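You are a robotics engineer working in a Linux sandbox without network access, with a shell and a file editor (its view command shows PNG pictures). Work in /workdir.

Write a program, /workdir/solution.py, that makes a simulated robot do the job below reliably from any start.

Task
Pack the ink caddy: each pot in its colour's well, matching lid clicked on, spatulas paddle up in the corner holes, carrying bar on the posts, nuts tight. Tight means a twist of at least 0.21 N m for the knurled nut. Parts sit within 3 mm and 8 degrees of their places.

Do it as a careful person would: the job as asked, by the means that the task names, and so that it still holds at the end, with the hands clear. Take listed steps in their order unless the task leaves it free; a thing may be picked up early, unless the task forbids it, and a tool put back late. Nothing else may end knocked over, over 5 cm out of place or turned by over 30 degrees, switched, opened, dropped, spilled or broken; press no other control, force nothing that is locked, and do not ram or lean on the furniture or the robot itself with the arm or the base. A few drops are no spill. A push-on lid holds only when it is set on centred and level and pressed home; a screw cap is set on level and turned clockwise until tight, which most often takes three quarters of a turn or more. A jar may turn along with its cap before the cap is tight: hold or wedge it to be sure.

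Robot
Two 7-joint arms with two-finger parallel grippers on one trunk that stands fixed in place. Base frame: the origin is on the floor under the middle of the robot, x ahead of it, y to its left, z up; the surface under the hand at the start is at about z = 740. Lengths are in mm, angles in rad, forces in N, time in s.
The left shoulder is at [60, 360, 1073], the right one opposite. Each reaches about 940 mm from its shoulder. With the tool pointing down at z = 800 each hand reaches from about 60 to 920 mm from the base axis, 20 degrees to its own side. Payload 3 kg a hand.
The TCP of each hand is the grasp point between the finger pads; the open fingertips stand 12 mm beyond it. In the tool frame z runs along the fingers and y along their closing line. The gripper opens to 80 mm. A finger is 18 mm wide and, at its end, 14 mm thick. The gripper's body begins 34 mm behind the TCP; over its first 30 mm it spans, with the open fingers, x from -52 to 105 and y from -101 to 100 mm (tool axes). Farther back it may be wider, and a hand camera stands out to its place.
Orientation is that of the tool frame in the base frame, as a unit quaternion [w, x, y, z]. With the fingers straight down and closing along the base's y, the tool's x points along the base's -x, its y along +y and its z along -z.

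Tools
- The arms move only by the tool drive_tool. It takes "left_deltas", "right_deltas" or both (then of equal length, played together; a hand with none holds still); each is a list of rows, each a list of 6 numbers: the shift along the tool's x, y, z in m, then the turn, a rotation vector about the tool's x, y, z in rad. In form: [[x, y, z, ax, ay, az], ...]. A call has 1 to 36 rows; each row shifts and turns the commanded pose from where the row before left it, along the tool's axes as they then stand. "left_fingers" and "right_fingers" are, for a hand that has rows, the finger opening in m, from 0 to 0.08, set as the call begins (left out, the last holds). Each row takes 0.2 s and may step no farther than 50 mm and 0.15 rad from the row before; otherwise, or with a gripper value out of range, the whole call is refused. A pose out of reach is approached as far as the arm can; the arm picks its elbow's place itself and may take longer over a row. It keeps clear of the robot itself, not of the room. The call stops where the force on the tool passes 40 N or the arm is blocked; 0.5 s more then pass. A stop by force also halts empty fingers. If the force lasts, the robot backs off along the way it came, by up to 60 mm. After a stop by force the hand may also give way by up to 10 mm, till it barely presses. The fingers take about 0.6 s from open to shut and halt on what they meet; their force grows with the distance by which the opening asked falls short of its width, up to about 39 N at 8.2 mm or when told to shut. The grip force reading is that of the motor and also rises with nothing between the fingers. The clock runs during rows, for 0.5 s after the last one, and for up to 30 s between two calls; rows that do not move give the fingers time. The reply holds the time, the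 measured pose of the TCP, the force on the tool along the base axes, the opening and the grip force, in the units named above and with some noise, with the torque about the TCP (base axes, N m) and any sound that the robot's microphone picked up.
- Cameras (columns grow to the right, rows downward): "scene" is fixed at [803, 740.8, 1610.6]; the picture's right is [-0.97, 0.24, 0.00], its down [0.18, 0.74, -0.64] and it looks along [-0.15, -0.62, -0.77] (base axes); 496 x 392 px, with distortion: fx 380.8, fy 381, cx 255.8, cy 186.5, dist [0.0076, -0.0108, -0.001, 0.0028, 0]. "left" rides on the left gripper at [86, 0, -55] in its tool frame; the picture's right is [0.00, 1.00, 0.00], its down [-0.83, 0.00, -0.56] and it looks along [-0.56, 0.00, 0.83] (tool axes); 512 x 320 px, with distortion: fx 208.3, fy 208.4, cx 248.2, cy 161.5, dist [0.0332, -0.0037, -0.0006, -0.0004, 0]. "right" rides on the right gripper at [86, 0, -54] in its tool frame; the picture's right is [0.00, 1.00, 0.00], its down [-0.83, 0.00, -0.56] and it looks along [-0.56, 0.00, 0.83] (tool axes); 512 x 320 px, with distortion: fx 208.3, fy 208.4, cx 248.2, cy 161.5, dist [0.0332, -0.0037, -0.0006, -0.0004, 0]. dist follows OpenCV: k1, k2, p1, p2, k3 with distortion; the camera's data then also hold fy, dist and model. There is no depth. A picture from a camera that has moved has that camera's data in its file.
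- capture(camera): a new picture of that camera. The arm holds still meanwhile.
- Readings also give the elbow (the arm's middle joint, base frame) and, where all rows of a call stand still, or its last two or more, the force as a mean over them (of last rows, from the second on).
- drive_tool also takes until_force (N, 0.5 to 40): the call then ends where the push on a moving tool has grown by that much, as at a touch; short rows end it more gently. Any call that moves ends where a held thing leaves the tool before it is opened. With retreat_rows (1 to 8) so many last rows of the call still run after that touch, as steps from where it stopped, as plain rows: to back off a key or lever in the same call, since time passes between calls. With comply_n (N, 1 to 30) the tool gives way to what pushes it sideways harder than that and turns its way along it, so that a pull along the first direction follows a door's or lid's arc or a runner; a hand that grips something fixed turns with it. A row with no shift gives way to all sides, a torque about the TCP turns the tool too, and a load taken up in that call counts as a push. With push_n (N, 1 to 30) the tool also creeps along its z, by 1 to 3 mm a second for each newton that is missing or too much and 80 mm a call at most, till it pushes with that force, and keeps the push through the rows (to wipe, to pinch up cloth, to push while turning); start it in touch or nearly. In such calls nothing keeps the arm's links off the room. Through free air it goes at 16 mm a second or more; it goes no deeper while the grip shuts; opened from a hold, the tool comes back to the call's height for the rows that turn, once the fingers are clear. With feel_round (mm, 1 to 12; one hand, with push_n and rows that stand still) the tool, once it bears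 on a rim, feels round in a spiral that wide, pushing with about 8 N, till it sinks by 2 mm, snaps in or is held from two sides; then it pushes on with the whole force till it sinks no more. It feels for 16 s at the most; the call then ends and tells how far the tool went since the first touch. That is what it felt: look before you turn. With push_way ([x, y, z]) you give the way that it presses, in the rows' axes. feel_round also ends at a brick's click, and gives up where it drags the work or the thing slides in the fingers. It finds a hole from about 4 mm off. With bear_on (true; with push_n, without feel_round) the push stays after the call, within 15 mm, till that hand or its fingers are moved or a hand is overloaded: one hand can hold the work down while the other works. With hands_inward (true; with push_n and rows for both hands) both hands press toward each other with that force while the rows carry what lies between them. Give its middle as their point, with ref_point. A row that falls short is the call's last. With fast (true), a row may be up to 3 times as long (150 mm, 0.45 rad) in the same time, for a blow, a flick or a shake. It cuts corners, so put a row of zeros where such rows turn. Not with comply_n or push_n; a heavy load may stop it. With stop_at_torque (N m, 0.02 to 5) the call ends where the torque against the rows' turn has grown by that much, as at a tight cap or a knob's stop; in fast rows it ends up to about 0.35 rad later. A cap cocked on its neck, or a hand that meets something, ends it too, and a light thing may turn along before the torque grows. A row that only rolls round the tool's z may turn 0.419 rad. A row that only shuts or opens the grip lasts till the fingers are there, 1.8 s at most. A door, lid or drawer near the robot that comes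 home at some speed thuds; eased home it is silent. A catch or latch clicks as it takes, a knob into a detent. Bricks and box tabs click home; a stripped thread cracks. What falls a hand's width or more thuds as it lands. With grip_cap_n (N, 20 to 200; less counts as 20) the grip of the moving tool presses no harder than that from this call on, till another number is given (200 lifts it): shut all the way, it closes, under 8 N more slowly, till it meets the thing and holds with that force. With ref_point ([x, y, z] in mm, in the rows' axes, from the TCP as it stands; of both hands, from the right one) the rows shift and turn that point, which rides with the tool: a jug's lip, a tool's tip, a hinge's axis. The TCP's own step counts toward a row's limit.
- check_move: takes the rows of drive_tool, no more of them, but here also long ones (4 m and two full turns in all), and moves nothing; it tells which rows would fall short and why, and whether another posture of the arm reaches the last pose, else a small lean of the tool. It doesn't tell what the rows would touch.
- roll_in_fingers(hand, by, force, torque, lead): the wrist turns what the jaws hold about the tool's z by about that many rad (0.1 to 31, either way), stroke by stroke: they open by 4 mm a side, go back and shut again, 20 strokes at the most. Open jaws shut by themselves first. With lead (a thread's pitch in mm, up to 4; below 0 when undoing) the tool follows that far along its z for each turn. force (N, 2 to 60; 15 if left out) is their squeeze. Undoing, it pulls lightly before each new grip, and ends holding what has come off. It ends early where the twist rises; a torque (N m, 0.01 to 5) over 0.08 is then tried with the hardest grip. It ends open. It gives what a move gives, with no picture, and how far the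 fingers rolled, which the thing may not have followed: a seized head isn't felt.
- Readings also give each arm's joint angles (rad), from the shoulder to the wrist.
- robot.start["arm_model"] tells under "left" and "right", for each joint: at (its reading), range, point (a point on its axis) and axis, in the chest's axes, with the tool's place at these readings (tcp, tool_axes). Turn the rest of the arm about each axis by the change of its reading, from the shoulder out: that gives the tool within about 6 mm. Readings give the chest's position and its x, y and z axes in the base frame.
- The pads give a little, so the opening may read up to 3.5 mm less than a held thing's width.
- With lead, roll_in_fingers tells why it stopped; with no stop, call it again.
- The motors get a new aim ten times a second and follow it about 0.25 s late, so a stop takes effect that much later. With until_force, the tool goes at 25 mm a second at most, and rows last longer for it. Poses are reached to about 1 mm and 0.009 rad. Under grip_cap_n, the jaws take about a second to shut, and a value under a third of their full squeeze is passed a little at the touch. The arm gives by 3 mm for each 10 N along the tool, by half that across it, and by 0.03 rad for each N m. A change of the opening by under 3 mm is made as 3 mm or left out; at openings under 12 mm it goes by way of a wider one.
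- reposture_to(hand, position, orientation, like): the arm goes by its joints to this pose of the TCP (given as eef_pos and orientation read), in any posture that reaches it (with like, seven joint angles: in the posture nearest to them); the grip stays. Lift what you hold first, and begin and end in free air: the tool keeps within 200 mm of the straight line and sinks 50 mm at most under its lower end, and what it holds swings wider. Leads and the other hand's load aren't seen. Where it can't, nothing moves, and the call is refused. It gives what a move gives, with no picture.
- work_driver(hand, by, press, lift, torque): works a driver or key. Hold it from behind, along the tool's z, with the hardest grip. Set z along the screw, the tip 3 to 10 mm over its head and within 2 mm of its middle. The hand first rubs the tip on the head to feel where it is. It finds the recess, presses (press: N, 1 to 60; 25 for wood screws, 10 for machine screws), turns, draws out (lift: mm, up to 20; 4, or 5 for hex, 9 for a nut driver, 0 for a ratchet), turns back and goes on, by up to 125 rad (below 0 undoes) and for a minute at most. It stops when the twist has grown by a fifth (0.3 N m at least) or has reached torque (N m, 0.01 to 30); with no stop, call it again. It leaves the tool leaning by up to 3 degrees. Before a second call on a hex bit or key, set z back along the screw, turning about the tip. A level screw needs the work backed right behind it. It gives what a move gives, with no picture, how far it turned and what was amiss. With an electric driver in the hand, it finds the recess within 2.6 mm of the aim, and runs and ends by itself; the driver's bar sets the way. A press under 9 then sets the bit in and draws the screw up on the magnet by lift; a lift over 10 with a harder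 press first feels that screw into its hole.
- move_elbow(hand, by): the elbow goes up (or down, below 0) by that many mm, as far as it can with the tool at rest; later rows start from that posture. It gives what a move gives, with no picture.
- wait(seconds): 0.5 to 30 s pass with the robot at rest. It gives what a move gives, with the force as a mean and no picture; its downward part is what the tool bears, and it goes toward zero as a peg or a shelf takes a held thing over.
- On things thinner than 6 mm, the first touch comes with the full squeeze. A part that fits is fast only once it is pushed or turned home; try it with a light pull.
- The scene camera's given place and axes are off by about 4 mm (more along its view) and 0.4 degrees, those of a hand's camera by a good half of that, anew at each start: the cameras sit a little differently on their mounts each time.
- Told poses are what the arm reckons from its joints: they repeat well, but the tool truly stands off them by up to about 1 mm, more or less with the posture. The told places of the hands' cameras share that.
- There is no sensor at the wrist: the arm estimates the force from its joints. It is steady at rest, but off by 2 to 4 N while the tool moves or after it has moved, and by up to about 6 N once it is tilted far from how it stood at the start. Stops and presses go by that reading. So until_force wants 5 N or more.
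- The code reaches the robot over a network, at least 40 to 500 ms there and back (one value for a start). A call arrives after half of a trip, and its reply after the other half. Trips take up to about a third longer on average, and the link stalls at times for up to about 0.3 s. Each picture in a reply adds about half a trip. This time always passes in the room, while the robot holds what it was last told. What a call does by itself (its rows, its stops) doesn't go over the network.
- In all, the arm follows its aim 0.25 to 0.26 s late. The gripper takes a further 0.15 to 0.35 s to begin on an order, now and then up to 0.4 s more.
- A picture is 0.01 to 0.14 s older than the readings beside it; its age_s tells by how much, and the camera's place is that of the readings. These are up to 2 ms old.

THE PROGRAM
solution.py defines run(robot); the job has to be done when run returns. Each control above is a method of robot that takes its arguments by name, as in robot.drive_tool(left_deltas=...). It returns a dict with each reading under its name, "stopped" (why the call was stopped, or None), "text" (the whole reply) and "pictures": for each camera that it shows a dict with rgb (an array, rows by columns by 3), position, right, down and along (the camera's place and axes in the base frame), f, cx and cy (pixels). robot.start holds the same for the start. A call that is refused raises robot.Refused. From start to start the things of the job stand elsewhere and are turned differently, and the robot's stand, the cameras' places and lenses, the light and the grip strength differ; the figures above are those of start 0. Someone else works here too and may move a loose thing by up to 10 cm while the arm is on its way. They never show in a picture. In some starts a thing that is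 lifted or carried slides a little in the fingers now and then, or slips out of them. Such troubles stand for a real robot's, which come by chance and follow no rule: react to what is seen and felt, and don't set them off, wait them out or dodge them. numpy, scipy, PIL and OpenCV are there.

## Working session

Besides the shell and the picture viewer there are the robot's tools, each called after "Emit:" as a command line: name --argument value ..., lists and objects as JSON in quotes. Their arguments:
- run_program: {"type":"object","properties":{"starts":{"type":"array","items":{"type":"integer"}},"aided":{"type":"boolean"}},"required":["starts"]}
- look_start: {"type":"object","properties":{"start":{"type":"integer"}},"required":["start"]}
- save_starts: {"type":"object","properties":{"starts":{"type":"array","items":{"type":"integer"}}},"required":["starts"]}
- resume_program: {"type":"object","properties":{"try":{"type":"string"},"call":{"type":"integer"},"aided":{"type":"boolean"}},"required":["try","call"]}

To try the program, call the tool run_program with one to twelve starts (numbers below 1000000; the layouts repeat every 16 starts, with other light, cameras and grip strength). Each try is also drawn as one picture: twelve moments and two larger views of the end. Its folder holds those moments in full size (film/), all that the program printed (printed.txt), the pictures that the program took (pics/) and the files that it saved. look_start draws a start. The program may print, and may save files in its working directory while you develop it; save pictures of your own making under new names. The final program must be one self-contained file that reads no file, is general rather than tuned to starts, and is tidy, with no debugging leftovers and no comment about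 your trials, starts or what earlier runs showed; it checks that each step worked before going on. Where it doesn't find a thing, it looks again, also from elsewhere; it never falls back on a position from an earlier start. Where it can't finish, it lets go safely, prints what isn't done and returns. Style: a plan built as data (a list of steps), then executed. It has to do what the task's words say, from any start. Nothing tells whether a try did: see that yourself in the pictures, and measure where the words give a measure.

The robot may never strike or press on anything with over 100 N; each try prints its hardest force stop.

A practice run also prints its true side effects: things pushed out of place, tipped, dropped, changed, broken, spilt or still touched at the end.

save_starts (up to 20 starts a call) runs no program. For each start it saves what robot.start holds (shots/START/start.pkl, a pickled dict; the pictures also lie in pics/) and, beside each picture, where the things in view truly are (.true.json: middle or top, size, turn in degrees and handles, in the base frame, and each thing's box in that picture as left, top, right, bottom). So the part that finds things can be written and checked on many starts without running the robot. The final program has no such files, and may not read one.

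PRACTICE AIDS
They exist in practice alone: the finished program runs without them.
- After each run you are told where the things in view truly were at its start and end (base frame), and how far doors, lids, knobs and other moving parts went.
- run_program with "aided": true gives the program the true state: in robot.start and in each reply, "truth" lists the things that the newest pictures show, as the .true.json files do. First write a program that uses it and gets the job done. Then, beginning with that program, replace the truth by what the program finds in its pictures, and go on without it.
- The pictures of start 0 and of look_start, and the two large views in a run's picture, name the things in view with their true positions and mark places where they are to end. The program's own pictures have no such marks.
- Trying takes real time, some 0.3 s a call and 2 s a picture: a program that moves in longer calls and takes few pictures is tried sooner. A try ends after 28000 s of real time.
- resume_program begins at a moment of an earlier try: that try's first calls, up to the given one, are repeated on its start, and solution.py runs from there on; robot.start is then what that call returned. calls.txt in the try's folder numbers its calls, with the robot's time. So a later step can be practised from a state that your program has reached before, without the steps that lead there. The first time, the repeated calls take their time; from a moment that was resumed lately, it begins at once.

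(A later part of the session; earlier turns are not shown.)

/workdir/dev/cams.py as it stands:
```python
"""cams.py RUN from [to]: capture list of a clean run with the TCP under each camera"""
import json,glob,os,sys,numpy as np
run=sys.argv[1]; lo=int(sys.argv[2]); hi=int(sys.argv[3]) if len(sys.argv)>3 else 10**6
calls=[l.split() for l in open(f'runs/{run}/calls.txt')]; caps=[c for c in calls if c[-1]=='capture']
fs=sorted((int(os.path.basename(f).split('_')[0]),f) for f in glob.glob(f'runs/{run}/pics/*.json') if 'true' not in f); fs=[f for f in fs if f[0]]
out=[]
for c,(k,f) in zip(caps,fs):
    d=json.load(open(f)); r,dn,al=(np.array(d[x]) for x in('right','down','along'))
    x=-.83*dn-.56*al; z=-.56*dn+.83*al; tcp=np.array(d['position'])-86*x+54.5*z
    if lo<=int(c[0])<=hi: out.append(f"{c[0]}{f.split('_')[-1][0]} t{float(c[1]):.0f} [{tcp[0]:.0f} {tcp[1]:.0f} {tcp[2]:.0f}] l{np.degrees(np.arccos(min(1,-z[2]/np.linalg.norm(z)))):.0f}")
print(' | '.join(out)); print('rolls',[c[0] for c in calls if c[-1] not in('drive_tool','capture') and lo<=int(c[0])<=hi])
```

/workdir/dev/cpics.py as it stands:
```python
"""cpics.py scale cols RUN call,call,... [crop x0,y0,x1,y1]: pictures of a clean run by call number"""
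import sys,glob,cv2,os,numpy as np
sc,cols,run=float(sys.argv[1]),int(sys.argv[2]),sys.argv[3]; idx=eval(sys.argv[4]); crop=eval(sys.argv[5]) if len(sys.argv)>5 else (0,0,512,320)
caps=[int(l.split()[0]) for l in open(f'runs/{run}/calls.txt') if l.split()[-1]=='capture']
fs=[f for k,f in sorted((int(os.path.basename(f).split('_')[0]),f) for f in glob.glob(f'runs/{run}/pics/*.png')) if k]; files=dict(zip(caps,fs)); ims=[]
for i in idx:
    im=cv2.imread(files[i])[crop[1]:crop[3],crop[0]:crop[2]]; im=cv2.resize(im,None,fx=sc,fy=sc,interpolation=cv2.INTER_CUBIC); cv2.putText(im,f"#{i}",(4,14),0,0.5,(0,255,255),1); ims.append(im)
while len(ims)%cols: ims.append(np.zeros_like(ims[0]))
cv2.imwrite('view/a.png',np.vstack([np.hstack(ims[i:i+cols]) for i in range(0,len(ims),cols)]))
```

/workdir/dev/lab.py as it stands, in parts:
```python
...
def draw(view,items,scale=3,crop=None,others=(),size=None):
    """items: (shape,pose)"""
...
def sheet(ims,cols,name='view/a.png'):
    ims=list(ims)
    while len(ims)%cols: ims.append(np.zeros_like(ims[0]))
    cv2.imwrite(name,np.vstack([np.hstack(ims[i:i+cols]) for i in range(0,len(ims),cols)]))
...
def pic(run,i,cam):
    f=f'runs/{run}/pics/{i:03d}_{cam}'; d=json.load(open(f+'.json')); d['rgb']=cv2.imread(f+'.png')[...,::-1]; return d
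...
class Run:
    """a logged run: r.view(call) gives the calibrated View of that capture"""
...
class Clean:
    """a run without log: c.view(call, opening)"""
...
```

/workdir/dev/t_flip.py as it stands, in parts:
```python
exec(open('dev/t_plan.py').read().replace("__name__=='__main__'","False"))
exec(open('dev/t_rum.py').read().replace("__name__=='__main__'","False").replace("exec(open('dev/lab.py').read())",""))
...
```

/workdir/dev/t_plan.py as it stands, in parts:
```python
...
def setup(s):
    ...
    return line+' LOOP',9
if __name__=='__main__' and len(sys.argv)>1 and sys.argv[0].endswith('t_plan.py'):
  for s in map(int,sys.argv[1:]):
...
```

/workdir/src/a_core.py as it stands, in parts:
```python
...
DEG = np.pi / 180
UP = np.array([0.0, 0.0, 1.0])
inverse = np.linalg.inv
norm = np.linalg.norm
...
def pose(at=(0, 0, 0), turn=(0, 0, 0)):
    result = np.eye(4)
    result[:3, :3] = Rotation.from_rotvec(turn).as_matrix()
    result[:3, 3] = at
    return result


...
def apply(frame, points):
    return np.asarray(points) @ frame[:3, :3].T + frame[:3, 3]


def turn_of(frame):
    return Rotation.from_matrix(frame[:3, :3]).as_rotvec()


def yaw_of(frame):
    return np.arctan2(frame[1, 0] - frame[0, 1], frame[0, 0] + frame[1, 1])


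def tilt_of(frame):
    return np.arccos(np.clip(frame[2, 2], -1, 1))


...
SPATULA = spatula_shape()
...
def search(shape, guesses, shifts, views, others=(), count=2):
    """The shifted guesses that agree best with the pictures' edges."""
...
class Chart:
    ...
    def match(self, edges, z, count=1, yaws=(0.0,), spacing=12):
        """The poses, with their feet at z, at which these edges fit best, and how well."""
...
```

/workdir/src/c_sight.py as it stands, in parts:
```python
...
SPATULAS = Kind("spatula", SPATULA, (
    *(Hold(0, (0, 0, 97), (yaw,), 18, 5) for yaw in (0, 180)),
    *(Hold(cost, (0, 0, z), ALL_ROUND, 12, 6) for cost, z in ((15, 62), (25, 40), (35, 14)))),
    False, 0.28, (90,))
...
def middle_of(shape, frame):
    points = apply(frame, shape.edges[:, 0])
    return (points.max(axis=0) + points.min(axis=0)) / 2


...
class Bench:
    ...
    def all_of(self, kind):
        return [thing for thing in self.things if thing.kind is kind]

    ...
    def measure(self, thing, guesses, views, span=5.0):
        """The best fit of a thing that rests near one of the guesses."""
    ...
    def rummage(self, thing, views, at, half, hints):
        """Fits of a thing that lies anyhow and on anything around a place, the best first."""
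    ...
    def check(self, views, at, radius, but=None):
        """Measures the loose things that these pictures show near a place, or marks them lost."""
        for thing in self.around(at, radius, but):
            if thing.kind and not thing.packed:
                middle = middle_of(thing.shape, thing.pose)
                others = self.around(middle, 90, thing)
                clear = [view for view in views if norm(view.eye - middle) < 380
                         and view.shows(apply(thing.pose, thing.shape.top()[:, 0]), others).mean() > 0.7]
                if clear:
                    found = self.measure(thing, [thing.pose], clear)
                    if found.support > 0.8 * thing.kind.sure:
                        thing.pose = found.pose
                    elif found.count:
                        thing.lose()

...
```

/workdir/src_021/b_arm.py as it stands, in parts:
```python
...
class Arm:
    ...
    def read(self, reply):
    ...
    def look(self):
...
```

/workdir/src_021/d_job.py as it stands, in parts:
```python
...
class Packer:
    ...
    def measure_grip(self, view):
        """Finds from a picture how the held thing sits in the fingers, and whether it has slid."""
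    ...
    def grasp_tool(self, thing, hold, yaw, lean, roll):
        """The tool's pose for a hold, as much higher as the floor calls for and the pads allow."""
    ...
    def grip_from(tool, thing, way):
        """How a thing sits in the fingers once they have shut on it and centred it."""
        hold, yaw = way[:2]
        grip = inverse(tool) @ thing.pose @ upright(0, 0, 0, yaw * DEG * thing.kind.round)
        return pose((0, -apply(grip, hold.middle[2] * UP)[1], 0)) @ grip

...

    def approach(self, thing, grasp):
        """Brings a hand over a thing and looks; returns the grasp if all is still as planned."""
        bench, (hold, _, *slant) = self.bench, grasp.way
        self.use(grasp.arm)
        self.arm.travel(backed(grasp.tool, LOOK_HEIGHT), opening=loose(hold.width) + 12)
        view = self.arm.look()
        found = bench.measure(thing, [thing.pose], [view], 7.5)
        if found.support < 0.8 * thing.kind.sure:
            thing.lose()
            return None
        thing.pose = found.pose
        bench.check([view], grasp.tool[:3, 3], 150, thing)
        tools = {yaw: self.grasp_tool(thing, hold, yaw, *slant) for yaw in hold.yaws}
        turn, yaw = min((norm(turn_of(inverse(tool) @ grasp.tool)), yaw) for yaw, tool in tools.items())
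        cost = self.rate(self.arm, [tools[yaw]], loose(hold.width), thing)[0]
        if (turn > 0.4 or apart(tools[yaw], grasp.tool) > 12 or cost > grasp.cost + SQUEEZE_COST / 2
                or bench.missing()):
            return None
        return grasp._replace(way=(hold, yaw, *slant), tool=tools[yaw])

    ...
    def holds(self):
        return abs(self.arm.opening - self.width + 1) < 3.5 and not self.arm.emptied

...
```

```bash
cd /workdir; python3 dev/cams.py 021_start183 30 | cut -c1-6000
```

```text
30l t58 [461 111 1002] l6 | 33l t83 [783 71 841] l0 | 40l t97 [340 -123 768] l0 | 45l t103 [340 -122 820] l0 | 48l t110 [736 332 860] l0 | 55l t124 [695 -64 831] l1 | 60l t132 [695 -64 866] l0 | 63l t140 [639 321 859] l1 | 70l t154 [615 -65 831] l0 | 75l t161 [616 -63 865] l1 | 78l t168 [491 231 860] l0 | 80l t172 [489 233 993] l6 | 82l t175 [490 230 993] l5 | 84l t179 [489 231 992] l6 | 86l t185 [555 227 913] l6 | 88l t189 [555 227 914] l6 | 90l t192 [555 228 913] l6 | 93l t199 [556 228 859] l0 | 100l t213 [695 10 831] l0 | 105l t220 [695 10 865] l0 | 108l t226 [779 258 860] l0 | 115l t238 [614 11 831] l0 | 120l t246 [615 11 865] l0 | 123l t252 [691 240 860] l0 | 130l t264 [696 85 831] l0 | 135l t272 [695 86 866] l1 | 138l t277 [614 236 859] l0 | 145l t289 [614 85 830] l0 | 150l t296 [615 84 865] l0 | 153l t304 [580 -201 833] l0 | 160l t317 [615 84 836] l1 | 165l t324 [616 85 880] l0 | 173l t343 [521 -276 833] l0 | 181l t362 [695 84 837] l0 | 186l t369 [695 86 879] l1 | 195r t392 [605 -285 832] l0 | 202r t404 [615 9 836] l1 | 207r t411 [614 9 879] l0 | 215r t430 [718 -305 832] l1 | 222r t442 [695 9 836] l0 | 227r t450 [695 8 879] l0 | 235r t468 [752 -225 830] l1 | 242r t481 [615 -63 834] l0 | 247r t488 [615 -64 879] l1 | 255r t508 [486 -193 832] l0 | 262r t521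 [694 -65 835] l0 | 267r t528 [694 -65 880] l0 | 274r t543 [641 -390 921] l0 | 283r t557 [650 11 976] l6 | 285r t560 [642 -392 991] l6 | 287r t564 [641 -389 992] l6 | 289r t567 [640 -389 992] l6 | 291r t583 [640 -470 992] l6 | 293r t587 [640 -470 991] l6 | 295r t590 [640 -470 994] l6 | 297r t607 [641 -391 920] l6 | 299r t610 [642 -391 920] l6 | 301r t614 [641 -390 921] l6 | 303r t623 [640 -390 921] l0 | 310r t635 [712 -126 891] l0 | 312r t636 [706 -125 882] l2 | 315r t639 [705 -126 879] l2 | 317r t640 [706 -126 881] l2 | 320r t642 [705 -126 879] l2 | 322r t643 [705 -126 882] l2 | 325r t646 [703 -126 879] l2 | 327r t647 [703 -126 881] l2 | 330r t650 [708 -126 869] l3 | 332r t651 [707 -126 882] l3 | 334r t652 [702 -126 882] l2 | 337r t655 [701 -126 879] l2 | 339r t656 [701 -125 883] l2 | 341r t657 [709 -126 881] l2 | 344r t661 [710 -126 861] l2 | 346r t662 [710 -126 882] l2 | 349r t665 [705 -127 879] l2 | 351r t666 [705 -127 881] l2 | 354r t668 [705 -124 879] l1 | 360r t675 [634 -387 876] l1 | 363r t678 [634 -387 873] l2 | 365r t679 [634 -388 876] l2 | 368r t681 [634 -387 873] l1 | 370r t682 [634 -387 876] l1 | 372r t684 [632 -387 877] l10 | 375r t686 [632 -387 872] l10 | 377r t687 [632 -387 877] l10 | 380r t690 [635 -388 872] l9 | 382r t691 [635 -388 876] l10 | 384r t692 [630 -386 877] l10 | 387r t694 [630 -385 872] l10 | 389r t696 [630 -385 876] l10 | 391r t697 [638 -389 878] l11 | 394r t699 [637 -388 872] l11 | 396r t700 [637 -388 878] l11 | 399r t703 [633 -389 872] l11 | 401r t704 [633 -389 878] l11 | 404r t706 [634 -386 872] l11 | 410r t716 [652 11 978] l6 | 412r t719 [642 -391 992] l6 | 414r t723 [642 -388 992] l6 | 416r t726 [641 -389 992] l6 | 418r t743 [583 -377 912] l6 | 420r t746 [583 -378 912] l6 | 422r t750 [582 -379 912] l6 | 424r t771 [584 -380 912] l6 | 426r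 t774 [585 -379 912] l6 | 428r t778 [584 -378 912] l6 | 432l t799 [550 -361 836] l35 | 439l t814 [575 -125 884] l55 | 442l t817 [575 -126 871] l56 | 444l t818 [575 -125 884] l55 | 446l t819 [576 -125 896] l43 | 449l t824 [575 -125 858] l42 | 451l t826 [575 -125 894] l42 | 454l t830 [573 -124 858] l43 | 456l t832 [573 -125 896] l42 | 458l t833 [576 -125 888] l42 | 463l t840 [577 -125 923] l42 | 465l t844 [639 405 920] l0 | 472l t857 [713 146 892] l0 | 477l t865 [712 147 927] l0 | 479l t867 [564 405 920] l0 | 486l t879 [588 147 891] l1 | 491l t887 [588 147 926] l1 | 494l t896 [551 -355 834] l53 | 498r t908 [581 -379 992] l6 | 500r t912 [583 -376 992] l6 | 502r t916 [581 -377 992] l6 | 504r t932 [564 -389 921] l6 | 506r t936 [565 -390 921] l6 | 508r t940 [565 -390 921] l6 | 510r t949 [565 -389 919] l0 | 519r t962 [651 11 976] l6 | 521r t966 [564 -390 991] l6 | 523r t970 [566 -389 993] l6 | 525r t973 [565 -389 991] l6 | 527r t989 [639 -470 992] l6 | 529r t993 [640 -470 992] l6 | 531r t996 [640 -470 992] l6 | 533r t1012 [565 -390 920] l6 | 535r t1016 [565 -390 920] l6 | 537r t1020 [564 -390 920] l6 | 539r t1029 [566 -389 919] l1 | 546r t1040 [714 -126 890] l0 | 551r t1048 [713 -126 925] l0 | 554r t1056 [340 -246 819] l0 | 561r t1068 [650 -51 893] l0 | 566r t1076 [650 -51 923] l0 | 569r t1083 [414 63 819] l0 | 576r t1094 [650 147 893] l1 | 597r t1316 [651 146 938] l0 | 600r t1323 [491 -6 833] l0 | 607r t1336 [651 -125 892] l0 | 628r t1566 [651 -126 939] l0 | 630r t1568 [712 -126 940] l6 | 632r t1572 [712 -125 942] l6 | 634r t1574 [588 -128 941] l6 | 636r t1577 [589 -127 941] l6 | 639l t1585 [711 147 942] l6 | 641l t1589 [712 144 942] l6 | 643l t1591 [588 145 941] l6 | 645l t1595 [589 146 943] l6
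rolls ['579', '581', '583', '585', '587', '589', '591', '593', '610', '612', '614', '616', '618', '620', '622', '624']
```

```bash
cd /workdir; python3 dev/cpics.py 2 5 021_start183 "303,310,312,315,330,341,344,354,360,372" "180,120,310,320"; cp view/a.png view/b.png; python3 dev/cpics.py 2 5 021_start183 "472,546,439,446,458" "180,120,310,320"; python3 -c "
import cv2,numpy as np
cv2.imwrite('view/a.png',np.vstack([cv2.imread('view/b.png'),cv2.imread('view/a.png')]))"
```

```text
(no output)
```

View /workdir/view/a.png

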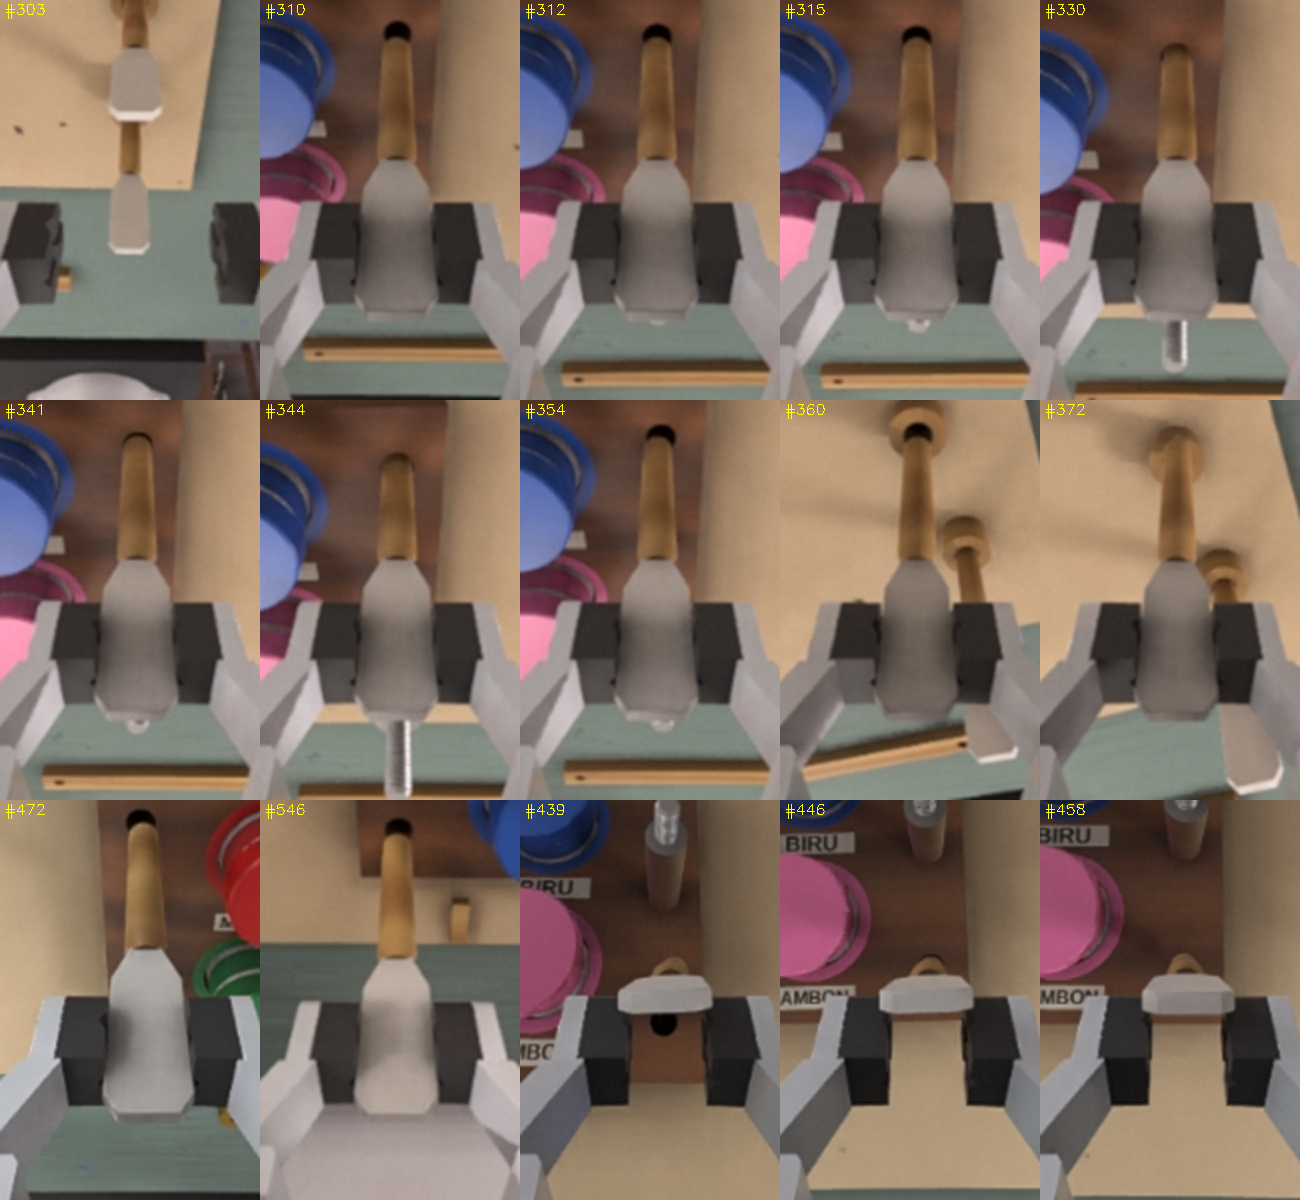

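```bash
cd /workdir; cat > dev/t_183.py <<'E'
exec(open('dev/t_plan.py').read().replace("__name__=='__main__'","False"))
np.set_printoptions(precision=1)
def P(f): return f"[{f[0,3]:.1f} {f[1,3]:.1f} {f[2,3]:.1f} y{yaw_of(f)/DEG:.0f} t{tilt_of(f)/DEG:.1f}]"
r=Run('022_start183'); lens={}
for h in ('left','right'):
    i=[i for i in r.files if r.log[i][1]['camera']==h][1]; v=r.view(i); lens[h]=inverse(v.tool)@v.told
c=Clean('021_start183'); p=setup(183%16); b=p.bench
def view(i,opening):
    v=c.view(i,opening); a=[a for a in p.arms if a.side==v.side][0]; a.tool=v.told@inverse(lens[v.side]); a.opening=opening; a.mount=inverse(v.told)@v.camera
    p.robot.next={'pictures':{v.side:pic('021_start183',c.k[i],v.side)}}; a.lens=None; w=a.look(); w.i=i; p.arm=a; return w
sp=min(b.all_of(SPATULAS),key=lambda t:norm(t.pose[:2,3]-(641,-390))); ims=[]
for calls,half,at in (((285,287,289),130,(641,-390,772)),((297,299,301),16,(641,-390,810))):
    old,sp.pose=sp.pose,None; vs=[view(i,80) for i in calls]; fits=b.rummage(sp,vs,np.array(at,float),half,[old]); print(calls,[(P(f.pose),round(f.support,2)) for f in fits[:3]]); sp.pose=fits[0].pose if half==16 else old
v=view(303,39); f=b.measure(sp,[sp.pose],[v],7.5); print('approach',P(f.pose),f.support); sp.pose=f.pose; ims.append(draw(v,[(SPATULA,f.pose)],crop=(middle_of(SPATULA,f.pose),60),size=400))
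hold=SPATULAS.holds[0]; way=min(((hold,y,0,0) for y in (0,180)),key=lambda w:norm(turn_of(inverse(p.grasp_tool(sp,*w))@p.arm.tool))); tool=p.grasp_tool(sp,*way); p.held=sp; p.grip=g0=p.grip_from(tool,sp,way); print('grip',g0[:3,3],turn_of(g0)/DEG)
_fit=fit; fs=[]
def fit(*a,**k): fs.append(_fit(*a,**k)); return fs[-1]
for i in (310,312,546,472):
    v=view(i,17); p.grip=g0; fs.clear(); p.measure_grip(v); T_=p.arm.tool
    print(i,*[f"foot{(inverse(T_)@f.pose)[:3,3]} mid{apply(inverse(T_)@f.pose,97*UP)} s{f.support:.2f} n{f.count} |" for f in fs])
    if i==310: ims+=[draw(v,[(SPATULA,f.pose)],crop=(apply(fs[0].pose,80*UP),55),size=400) for f in fs[:2]]
sheet(ims,3)
E
python3 dev/t_183.py
```

```text
(285, 287, 289) [('[666.1 -432.7 774.2 y117 t104.9]', np.float64(0.31)), ('[644.8 -432.5 766.8 y-114 t99.5]', np.float64(0.3)), ('[477.1 -432.0 752.7 y-113 t91.2]', np.float64(0.3))]
(297, 299, 301) [('[641.1 -390.1 752.9 y2 t0.2]', np.float64(0.57)), ('[641.1 -390.0 752.7 y2 t0.2]', np.float64(0.57)), ('[641.1 -390.0 752.7 y-178 t0.2]', np.float64(0.57))]
approach [642.0 -389.9 752.9 y1 t0.2] 0.45711049683892513
grip [ -0.   0. 102.] [180.  -0.   0.]
310 foot[  0.    0.4 101.9] mid[-0.1  0.2  4.9] s0.53 n69 | foot[ 3.8  0.4 94.3] mid[ 7.7  0.2 -2.7] s0.72 n65 | foot[10.8  0.6 94.8] mid[ 4.4  0.1 -2. ] s0.62 n66 | foot[ 8.9  0.5 99. ] mid[-0.6  0.1  2.4] s0.58 n69 |
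312 foot[  0.    0.5 101.9] mid[-0.1  0.2  4.9] s0.56 n69 | foot[10.4  0.4 93.4] mid[ 6.4  0.1 -3.5] s0.56 n65 | foot[ 4.5  0.4 92.9] mid[ 8.7  0.2 -4.1] s0.58 n65 | foot[10.8  0.1 92.2] mid[ 9.   0.  -4.7] s0.47 n65 |
546 foot[  1.    0.5 102.5] mid[0.6 0.2 5.5] s0.59 n69 | foot[ -0.2   0.5 106. ] mid[-5.6  0.1  9.2] s0.58 n72 | foot[  1.1   0.6 103. ] mid[-0.   0.2  6. ] s0.60 n71 | foot[  6.7   0.8 107.4] mid[-8.2  0.1 11.5] s0.55 n74 |
472 foot[  0.5  -0.1 102.2] mid[0.3 0.  5.2] s0.59 n69 | foot[  0.   -0.2 103.2] mid[-0.2  0.   6.2] s0.69 n69 | foot[ -1.5  -0.3 106.9] mid[-6.6 -0.2 10. ] s0.55 n73 | foot[  4.5  -0.2 106.9] mid[-6.3 -0.  10.5] s0.56 n74 |
```

View /workdir/view/a.png

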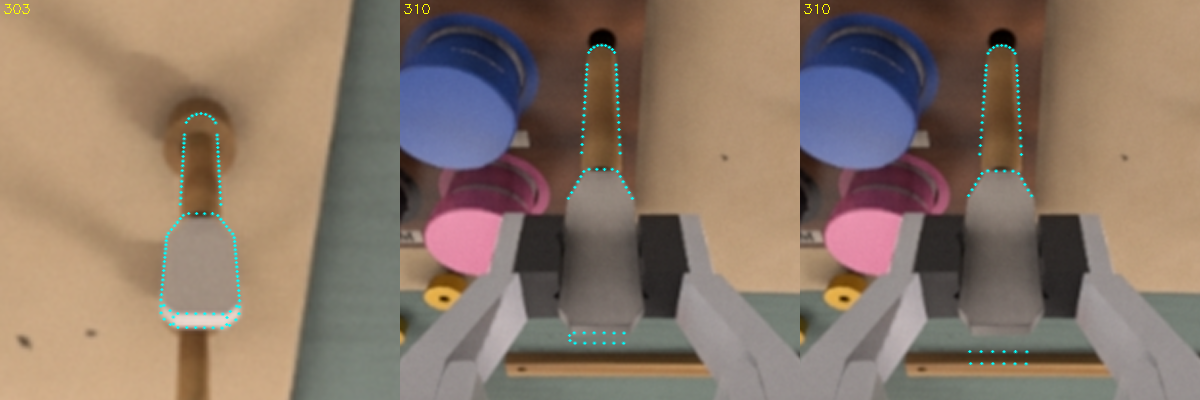

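```bash
cd /workdir; python3 - <<'E'
import re,glob,numpy as np
for f in sorted(glob.glob('runs/0[12]*/trace.txt')):
    if f[5:8]<'014': continue
    L=open(f).read().split('\n'); first=False
    for k,l in enumerate(L):
        if l.startswith('  pick '): first=True; pk=l
        m=re.match(r'  grip (.*) d\[(.*?)\] r\[(.*?)\] foot\[(.*?)\] s (.*)',l)
        if m:
            d=np.array(m[2].split(),float); r=np.array(m[3].split(),float)
            if first and (np.abs(d).max()>2.5 or abs(r[1])>3):
                nxt=next((x for x in L[k:] if x.startswith(('  inserted','!! TROUBLE'))),''); n=sum(x.startswith('  grip') for x in L[k:k+L[k:].index(nxt)]) if nxt else -1
                lean=re.search(r't([\d.]+)\]$',pk)[1]
                print(f[5:8],f[14:17],m[1][-7:],'lean',lean,'d',d[[0,2]],'r',r[1],m[5],'->',n,nxt[2:40])
            first=False
E
```

```text
014 121 red pot lean 0.0 d [-5.4 12.9] r 7.9 0.16 0.55 0.49 0.37 101 -> 2 inserted d[ 0.5  0.7 -0.6]
014 121 lue lid lean 0.0 d [-0.1 -2.2] r 5.8 0.27 0.55 0.51 0.43 39 -> 2 inserted d[0.1 0.1 1.3]
014 121 spatula lean 36.3 d [ 8.1 -2. ] r -11.7 0.49 0.57 0.56 0.61 37 -> 10  TROUBLE the spatula does not go into 
014 122 ing bar lean 5.3 d [-7.2 -2.6] r -3.7 0.33 0.44 0.51 0.37 14 -> 1  TROUBLE the carrying bar has shifted 
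014 122 ack pot lean 39.8 d [ 1.8 -3.5] r 12.0 0.28 0.75 0.75 0.75 49 -> 2 inserted d[0.1 0.4 3.7]
014 122 ing bar lean 0.0 d [-0.6  0.6] r 3.7 0.29 0.59 0.56 0.56 51 -> 1  TROUBLE the caddy is not where it was
014 122 nut lean 7.4 d [ 0.4 -0.2] r -3.3 0.51 0.64 0.63 0.63 78 -> 2 inserted d[-0.1  0.1 -0.5]
014 124 ink pot lean 56.0 d [-1.6  0.6] r 5.4 0.52 0.70 0.63 0.73 50 -> 2 inserted d[0.5 0.7 0.2]
014 126 red pot lean 0.0 d [-1.1 11.5] r -0.0 0.12 0.63 0.63 0.32 58 -> 2 inserted d[ 0.8 -0.5  0.1]
014 126 spatula lean 48.1 d [-0.1 -0.2] r -26.4 0.41 0.56 0.43 0.55 8 -> 1  TROUBLE the caddy is not where it was
014 127 ing bar lean 12.3 d [-7.9 -1.9] r -0.1 0.42 0.55 0.41 0.62 17 -> 1  TROUBLE the carrying bar has shifted 
014 127 red lid lean 5.1 d [ 0.5 -0.7] r -3.9 0.31 0.69 0.63 0.43 44 -> 12 inserted d[ 0.  -0.3  2. ]
014 128 spatula lean 38.5 d [8.  1.6] r -14.7 0.38 0.59 0.59 0.58 35 -> 2 inserted d[0.7 0.4 4.9]
014 130 lue lid lean 22.9 d [ 0.9 -0.2] r -3.2 0.45 0.61 0.54 0.61 51 -> 2 inserted d[ 0.4  0.7 -0.2]
014 130 spatula lean 14.7 d [ 7.8 -2.2] r -8.8 0.37 0.62 0.53 0.64 36 -> 2 inserted d[0.4 0.6 3.1]
015 131 een pot lean 0.0 d [-8.1 13.9] r -0.1 0.12 0.40 0.64 0.36 117 -> 2 inserted d[-0.   1.  -0.3]
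016 143 spatula lean 54.9 d [-3.3 -3.1] r 15.2 0.45 0.63 0.60 0.55 25 -> 12  TROUBLE the caddy is not where it was
016 143 spatula lean 18.6 d [ 4.  -6.9] r -8.7 0.15 0.48 0.47 0.44 8 -> 4 inserted d[-0.4  0.3  0.9]
016 143 spatula lean 51.1 d [ 5.  -3.5] r -8.7 0.37 0.55 0.53 0.31 37 -> 8 inserted d[0.1 2.2 1.4]
016 144 spatula lean 34.5 d [ 7.9 -4.6] r -8.8 0.47 0.62 0.61 0.59 35 -> 19  TROUBLE the spatula has shifted too f
016 146 ink lid lean 4.0 d [0.5 0.5] r -3.6 0.41 0.57 0.47 0.50 45 -> 2 inserted d[-0.4  0.5 -1. ]
016 146 lue lid lean 31.4 d [-0.8  0.8] r 8.8 0.24 0.55 0.50 0.45 47 -> 4 inserted d[ 0.3 -0.1 -4.4]
016 148 lue lid lean 21.6 d [-2.9  1.7] r 29.8 0.51 0.52 0.48 0.62 31 -> 2 inserted d[ 1.  -0.1  9.7]
016 148 spatula lean 0.1 d [ 1.2 -5.9] r -2.5 0.45 0.55 0.69 0.52 64 -> 9 inserted d[-1.6  0.5  4.2]
016 150 spatula lean 48.7 d [-8.1 10.7] r 5.9 0.47 0.60 0.53 0.62 36 -> 8 inserted d[ 2.1  0.1 -1.3]
016 151 low pot lean 0.0 d [ 2.9 13.6] r -0.1 0.21 0.64 0.64 0.46 112 -> 2 inserted d[ 1.2 -0.   0.3]
016 152 spatula lean 51.3 d [-1.9  7.4] r -5.6 0.41 0.53 0.56 0.58 37 -> 19  TROUBLE the spatula does not go into 
016 153 spatula lean 41.6 d [4.  1.7] r -11.6 0.58 0.66 0.67 0.72 35 -> 20  TROUBLE the spatula does not go into 
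016 154 spatula lean 34.5 d [ 0.1 -3. ] r -3.0 0.18 0.59 0.57 0.49 7 -> 1 inserted d[0.2 0.1 3.2]
016 154 spatula lean 46.9 d [ 5.  -2.9] r -8.8 0.40 0.59 0.59 0.59 33 -> 3 inserted d[-0.4  0.4  1.8]
016 154 spatula lean 0.8 d [-1.4  8.8] r 3.6 0.38 0.41 0.48 0.50 51 -> 4 inserted d[-0.5  0.2 -4.6]
016 154 spatula lean 0.9 d [ 0.1 -3.1] r -20.7 0.23 0.35 0.32 0.29 33 -> 2 inserted d[0.2 1.1 4.5]
019 161 lue pot lean 0.5 d [-3.1  1.6] r 0.1 0.39 0.50 0.45 0.51 32 -> 2 inserted d[ 0.2  0.6 -3.2]
019 162 red lid lean 24.0 d [ 0.9 -3.4] r 0.9 0.28 0.57 0.39 0.30 45 -> 1 inserted d[-0.3 -0.9  0.4]
019 163 spatula lean 36.3 d [0.9 2.2] r -6.2 0.47 0.56 0.58 0.55 38 -> 11 inserted d[ 0.7 -3.8 -0.3]
019 165 spatula lean 40.4 d [-2.7  1.1] r 3.2 0.51 0.62 0.60 0.56 65 -> 2 inserted d[ 0.4 -0.7  0.8]
020 167 spatula lean 54.1 d [ 2.  -3.2] r -2.9 0.26 0.58 0.60 0.58 33 -> 21 inserted d[-0.6  0.   3.5]
020 169 low lid lean 20.6 d [ 5.3 -3. ] r 0.0 0.56 0.75 0.69 0.43 21 -> 2 inserted d[-0.2 -0.3  7.2]
020 169 lue lid lean 0.0 d [ 1.6 -2.6] r -0.2 0.35 0.66 0.41 0.34 51 -> 1 inserted d[-0.4  0.5  0.3]
020 169 spatula lean 53.4 d [ 8.9 -0.7] r 2.2 0.08 0.27 0.27 0.30 50 -> 4 inserted d[4.5 8.2 3.9]
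020 169 spatula lean 14.7 d [ 6.1 -8.9] r -8.7 0.18 0.43 0.29 0.39 8 -> 1  TROUBLE the spatula has shifted too f
020 170 spatula lean 52.4 d [4.1 7.8] r -11.8 0.49 0.63 0.65 0.61 36 -> 19  TROUBLE the spatula does not go into 
020 170 spatula lean 40.0 d [-4.8  9. ] r -8.5 0.25 0.32 0.38 0.38 53 -> 20  TROUBLE the spatula does not go into 
020 171 spatula lean 36.1 d [ 2.2 -3.4] r -2.8 0.43 0.55 0.50 0.34 27 -> 1 inserted d[0.1 0.7 1.3]
020 171 spatula lean 5.8 d [6.  0.2] r -3.3 0.31 0.52 0.50 0.43 46 -> 2 inserted d[-0.4  0.4  1.7]
020 171 spatula lean 39.9 d [8.1 2.2] r -14.8 0.41 0.70 0.53 0.69 37 -> 20  TROUBLE the spatula does not go into 
020 173 ing bar lean 9.0 d [-0.3 -1.7] r 3.1 0.32 0.69 0.56 0.60 58 -> 2 inserted d[-0.3  0.1 -1.3]
020 173 spatula lean 47.8 d [9.  0.1] r -15.2 0.53 0.62 0.64 0.56 33 -> 19  TROUBLE the spatula does not go into 
020 173 spatula lean 0.1 d [ 5.  -5.4] r 0.3 0.40 0.49 0.54 0.46 76 -> 9 inserted d[1.7 0.4 4.9]
020 173 spatula lean 35.5 d [4.  1.7] r -8.9 0.63 0.71 0.73 0.73 35 -> 19  TROUBLE the spatula does not go into 
020 174 red lid lean 36.0 d [ 2.7 -3.3] r -2.2 0.46 0.57 0.43 0.42 28 -> 1 inserted d[ 0.3 -0.2  2.9]
020 174 ing bar lean 0.4 d [0.3 0.3] r 4.9 0.27 0.74 0.73 0.45 41 -> 2 inserted d[-0.  -1.  -0.1]
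020 175 lue pot lean 12.7 d [-1.5  2.6] r 3.5 0.48 0.66 0.55 0.64 63 -> 3 inserted d[-0.3  0.4 -2. ]
020 176 ack pot lean 0.0 d [ 0.2 13.3] r 1.7 0.25 0.64 0.71 0.56 102 -> 2 inserted d[0.1 0.3 0.3]
020 176 low pot lean 0.0 d [7.6 5.6] r 9.7 0.20 0.37 0.39 0.32 111 -> 3 inserted d[ 0.3 -1.3 -0.3]
020 177 spatula lean 10.9 d [1.1 4. ] r 2.2 0.34 0.42 0.44 0.39 80 -> 1 inserted d[-0.  -0.7 -4.6]
020 177 spatula lean 37.6 d [-8.9  1.1] r -5.4 0.46 0.55 0.58 0.58 50 -> 19  TROUBLE the spatula does not go into 
020 177 ing bar lean 0.0 d [-0.6  0.7] r 3.2 0.35 0.70 0.68 0.68 57 -> 2 inserted d[ 0.1  0.1 -0.6]
020 178 nut lean 39.2 d [0.2 0.9] r -8.7 0.27 0.72 0.70 0.60 55 -> 2 inserted d[ 0.8 -0.3 -0.5]
022 184 red pot lean 0.0 d [-7.4 13.5] r -0.8 0.14 0.34 0.47 0.31 109 -> 2 inserted d[ 0.6  0.  -0.3]
```

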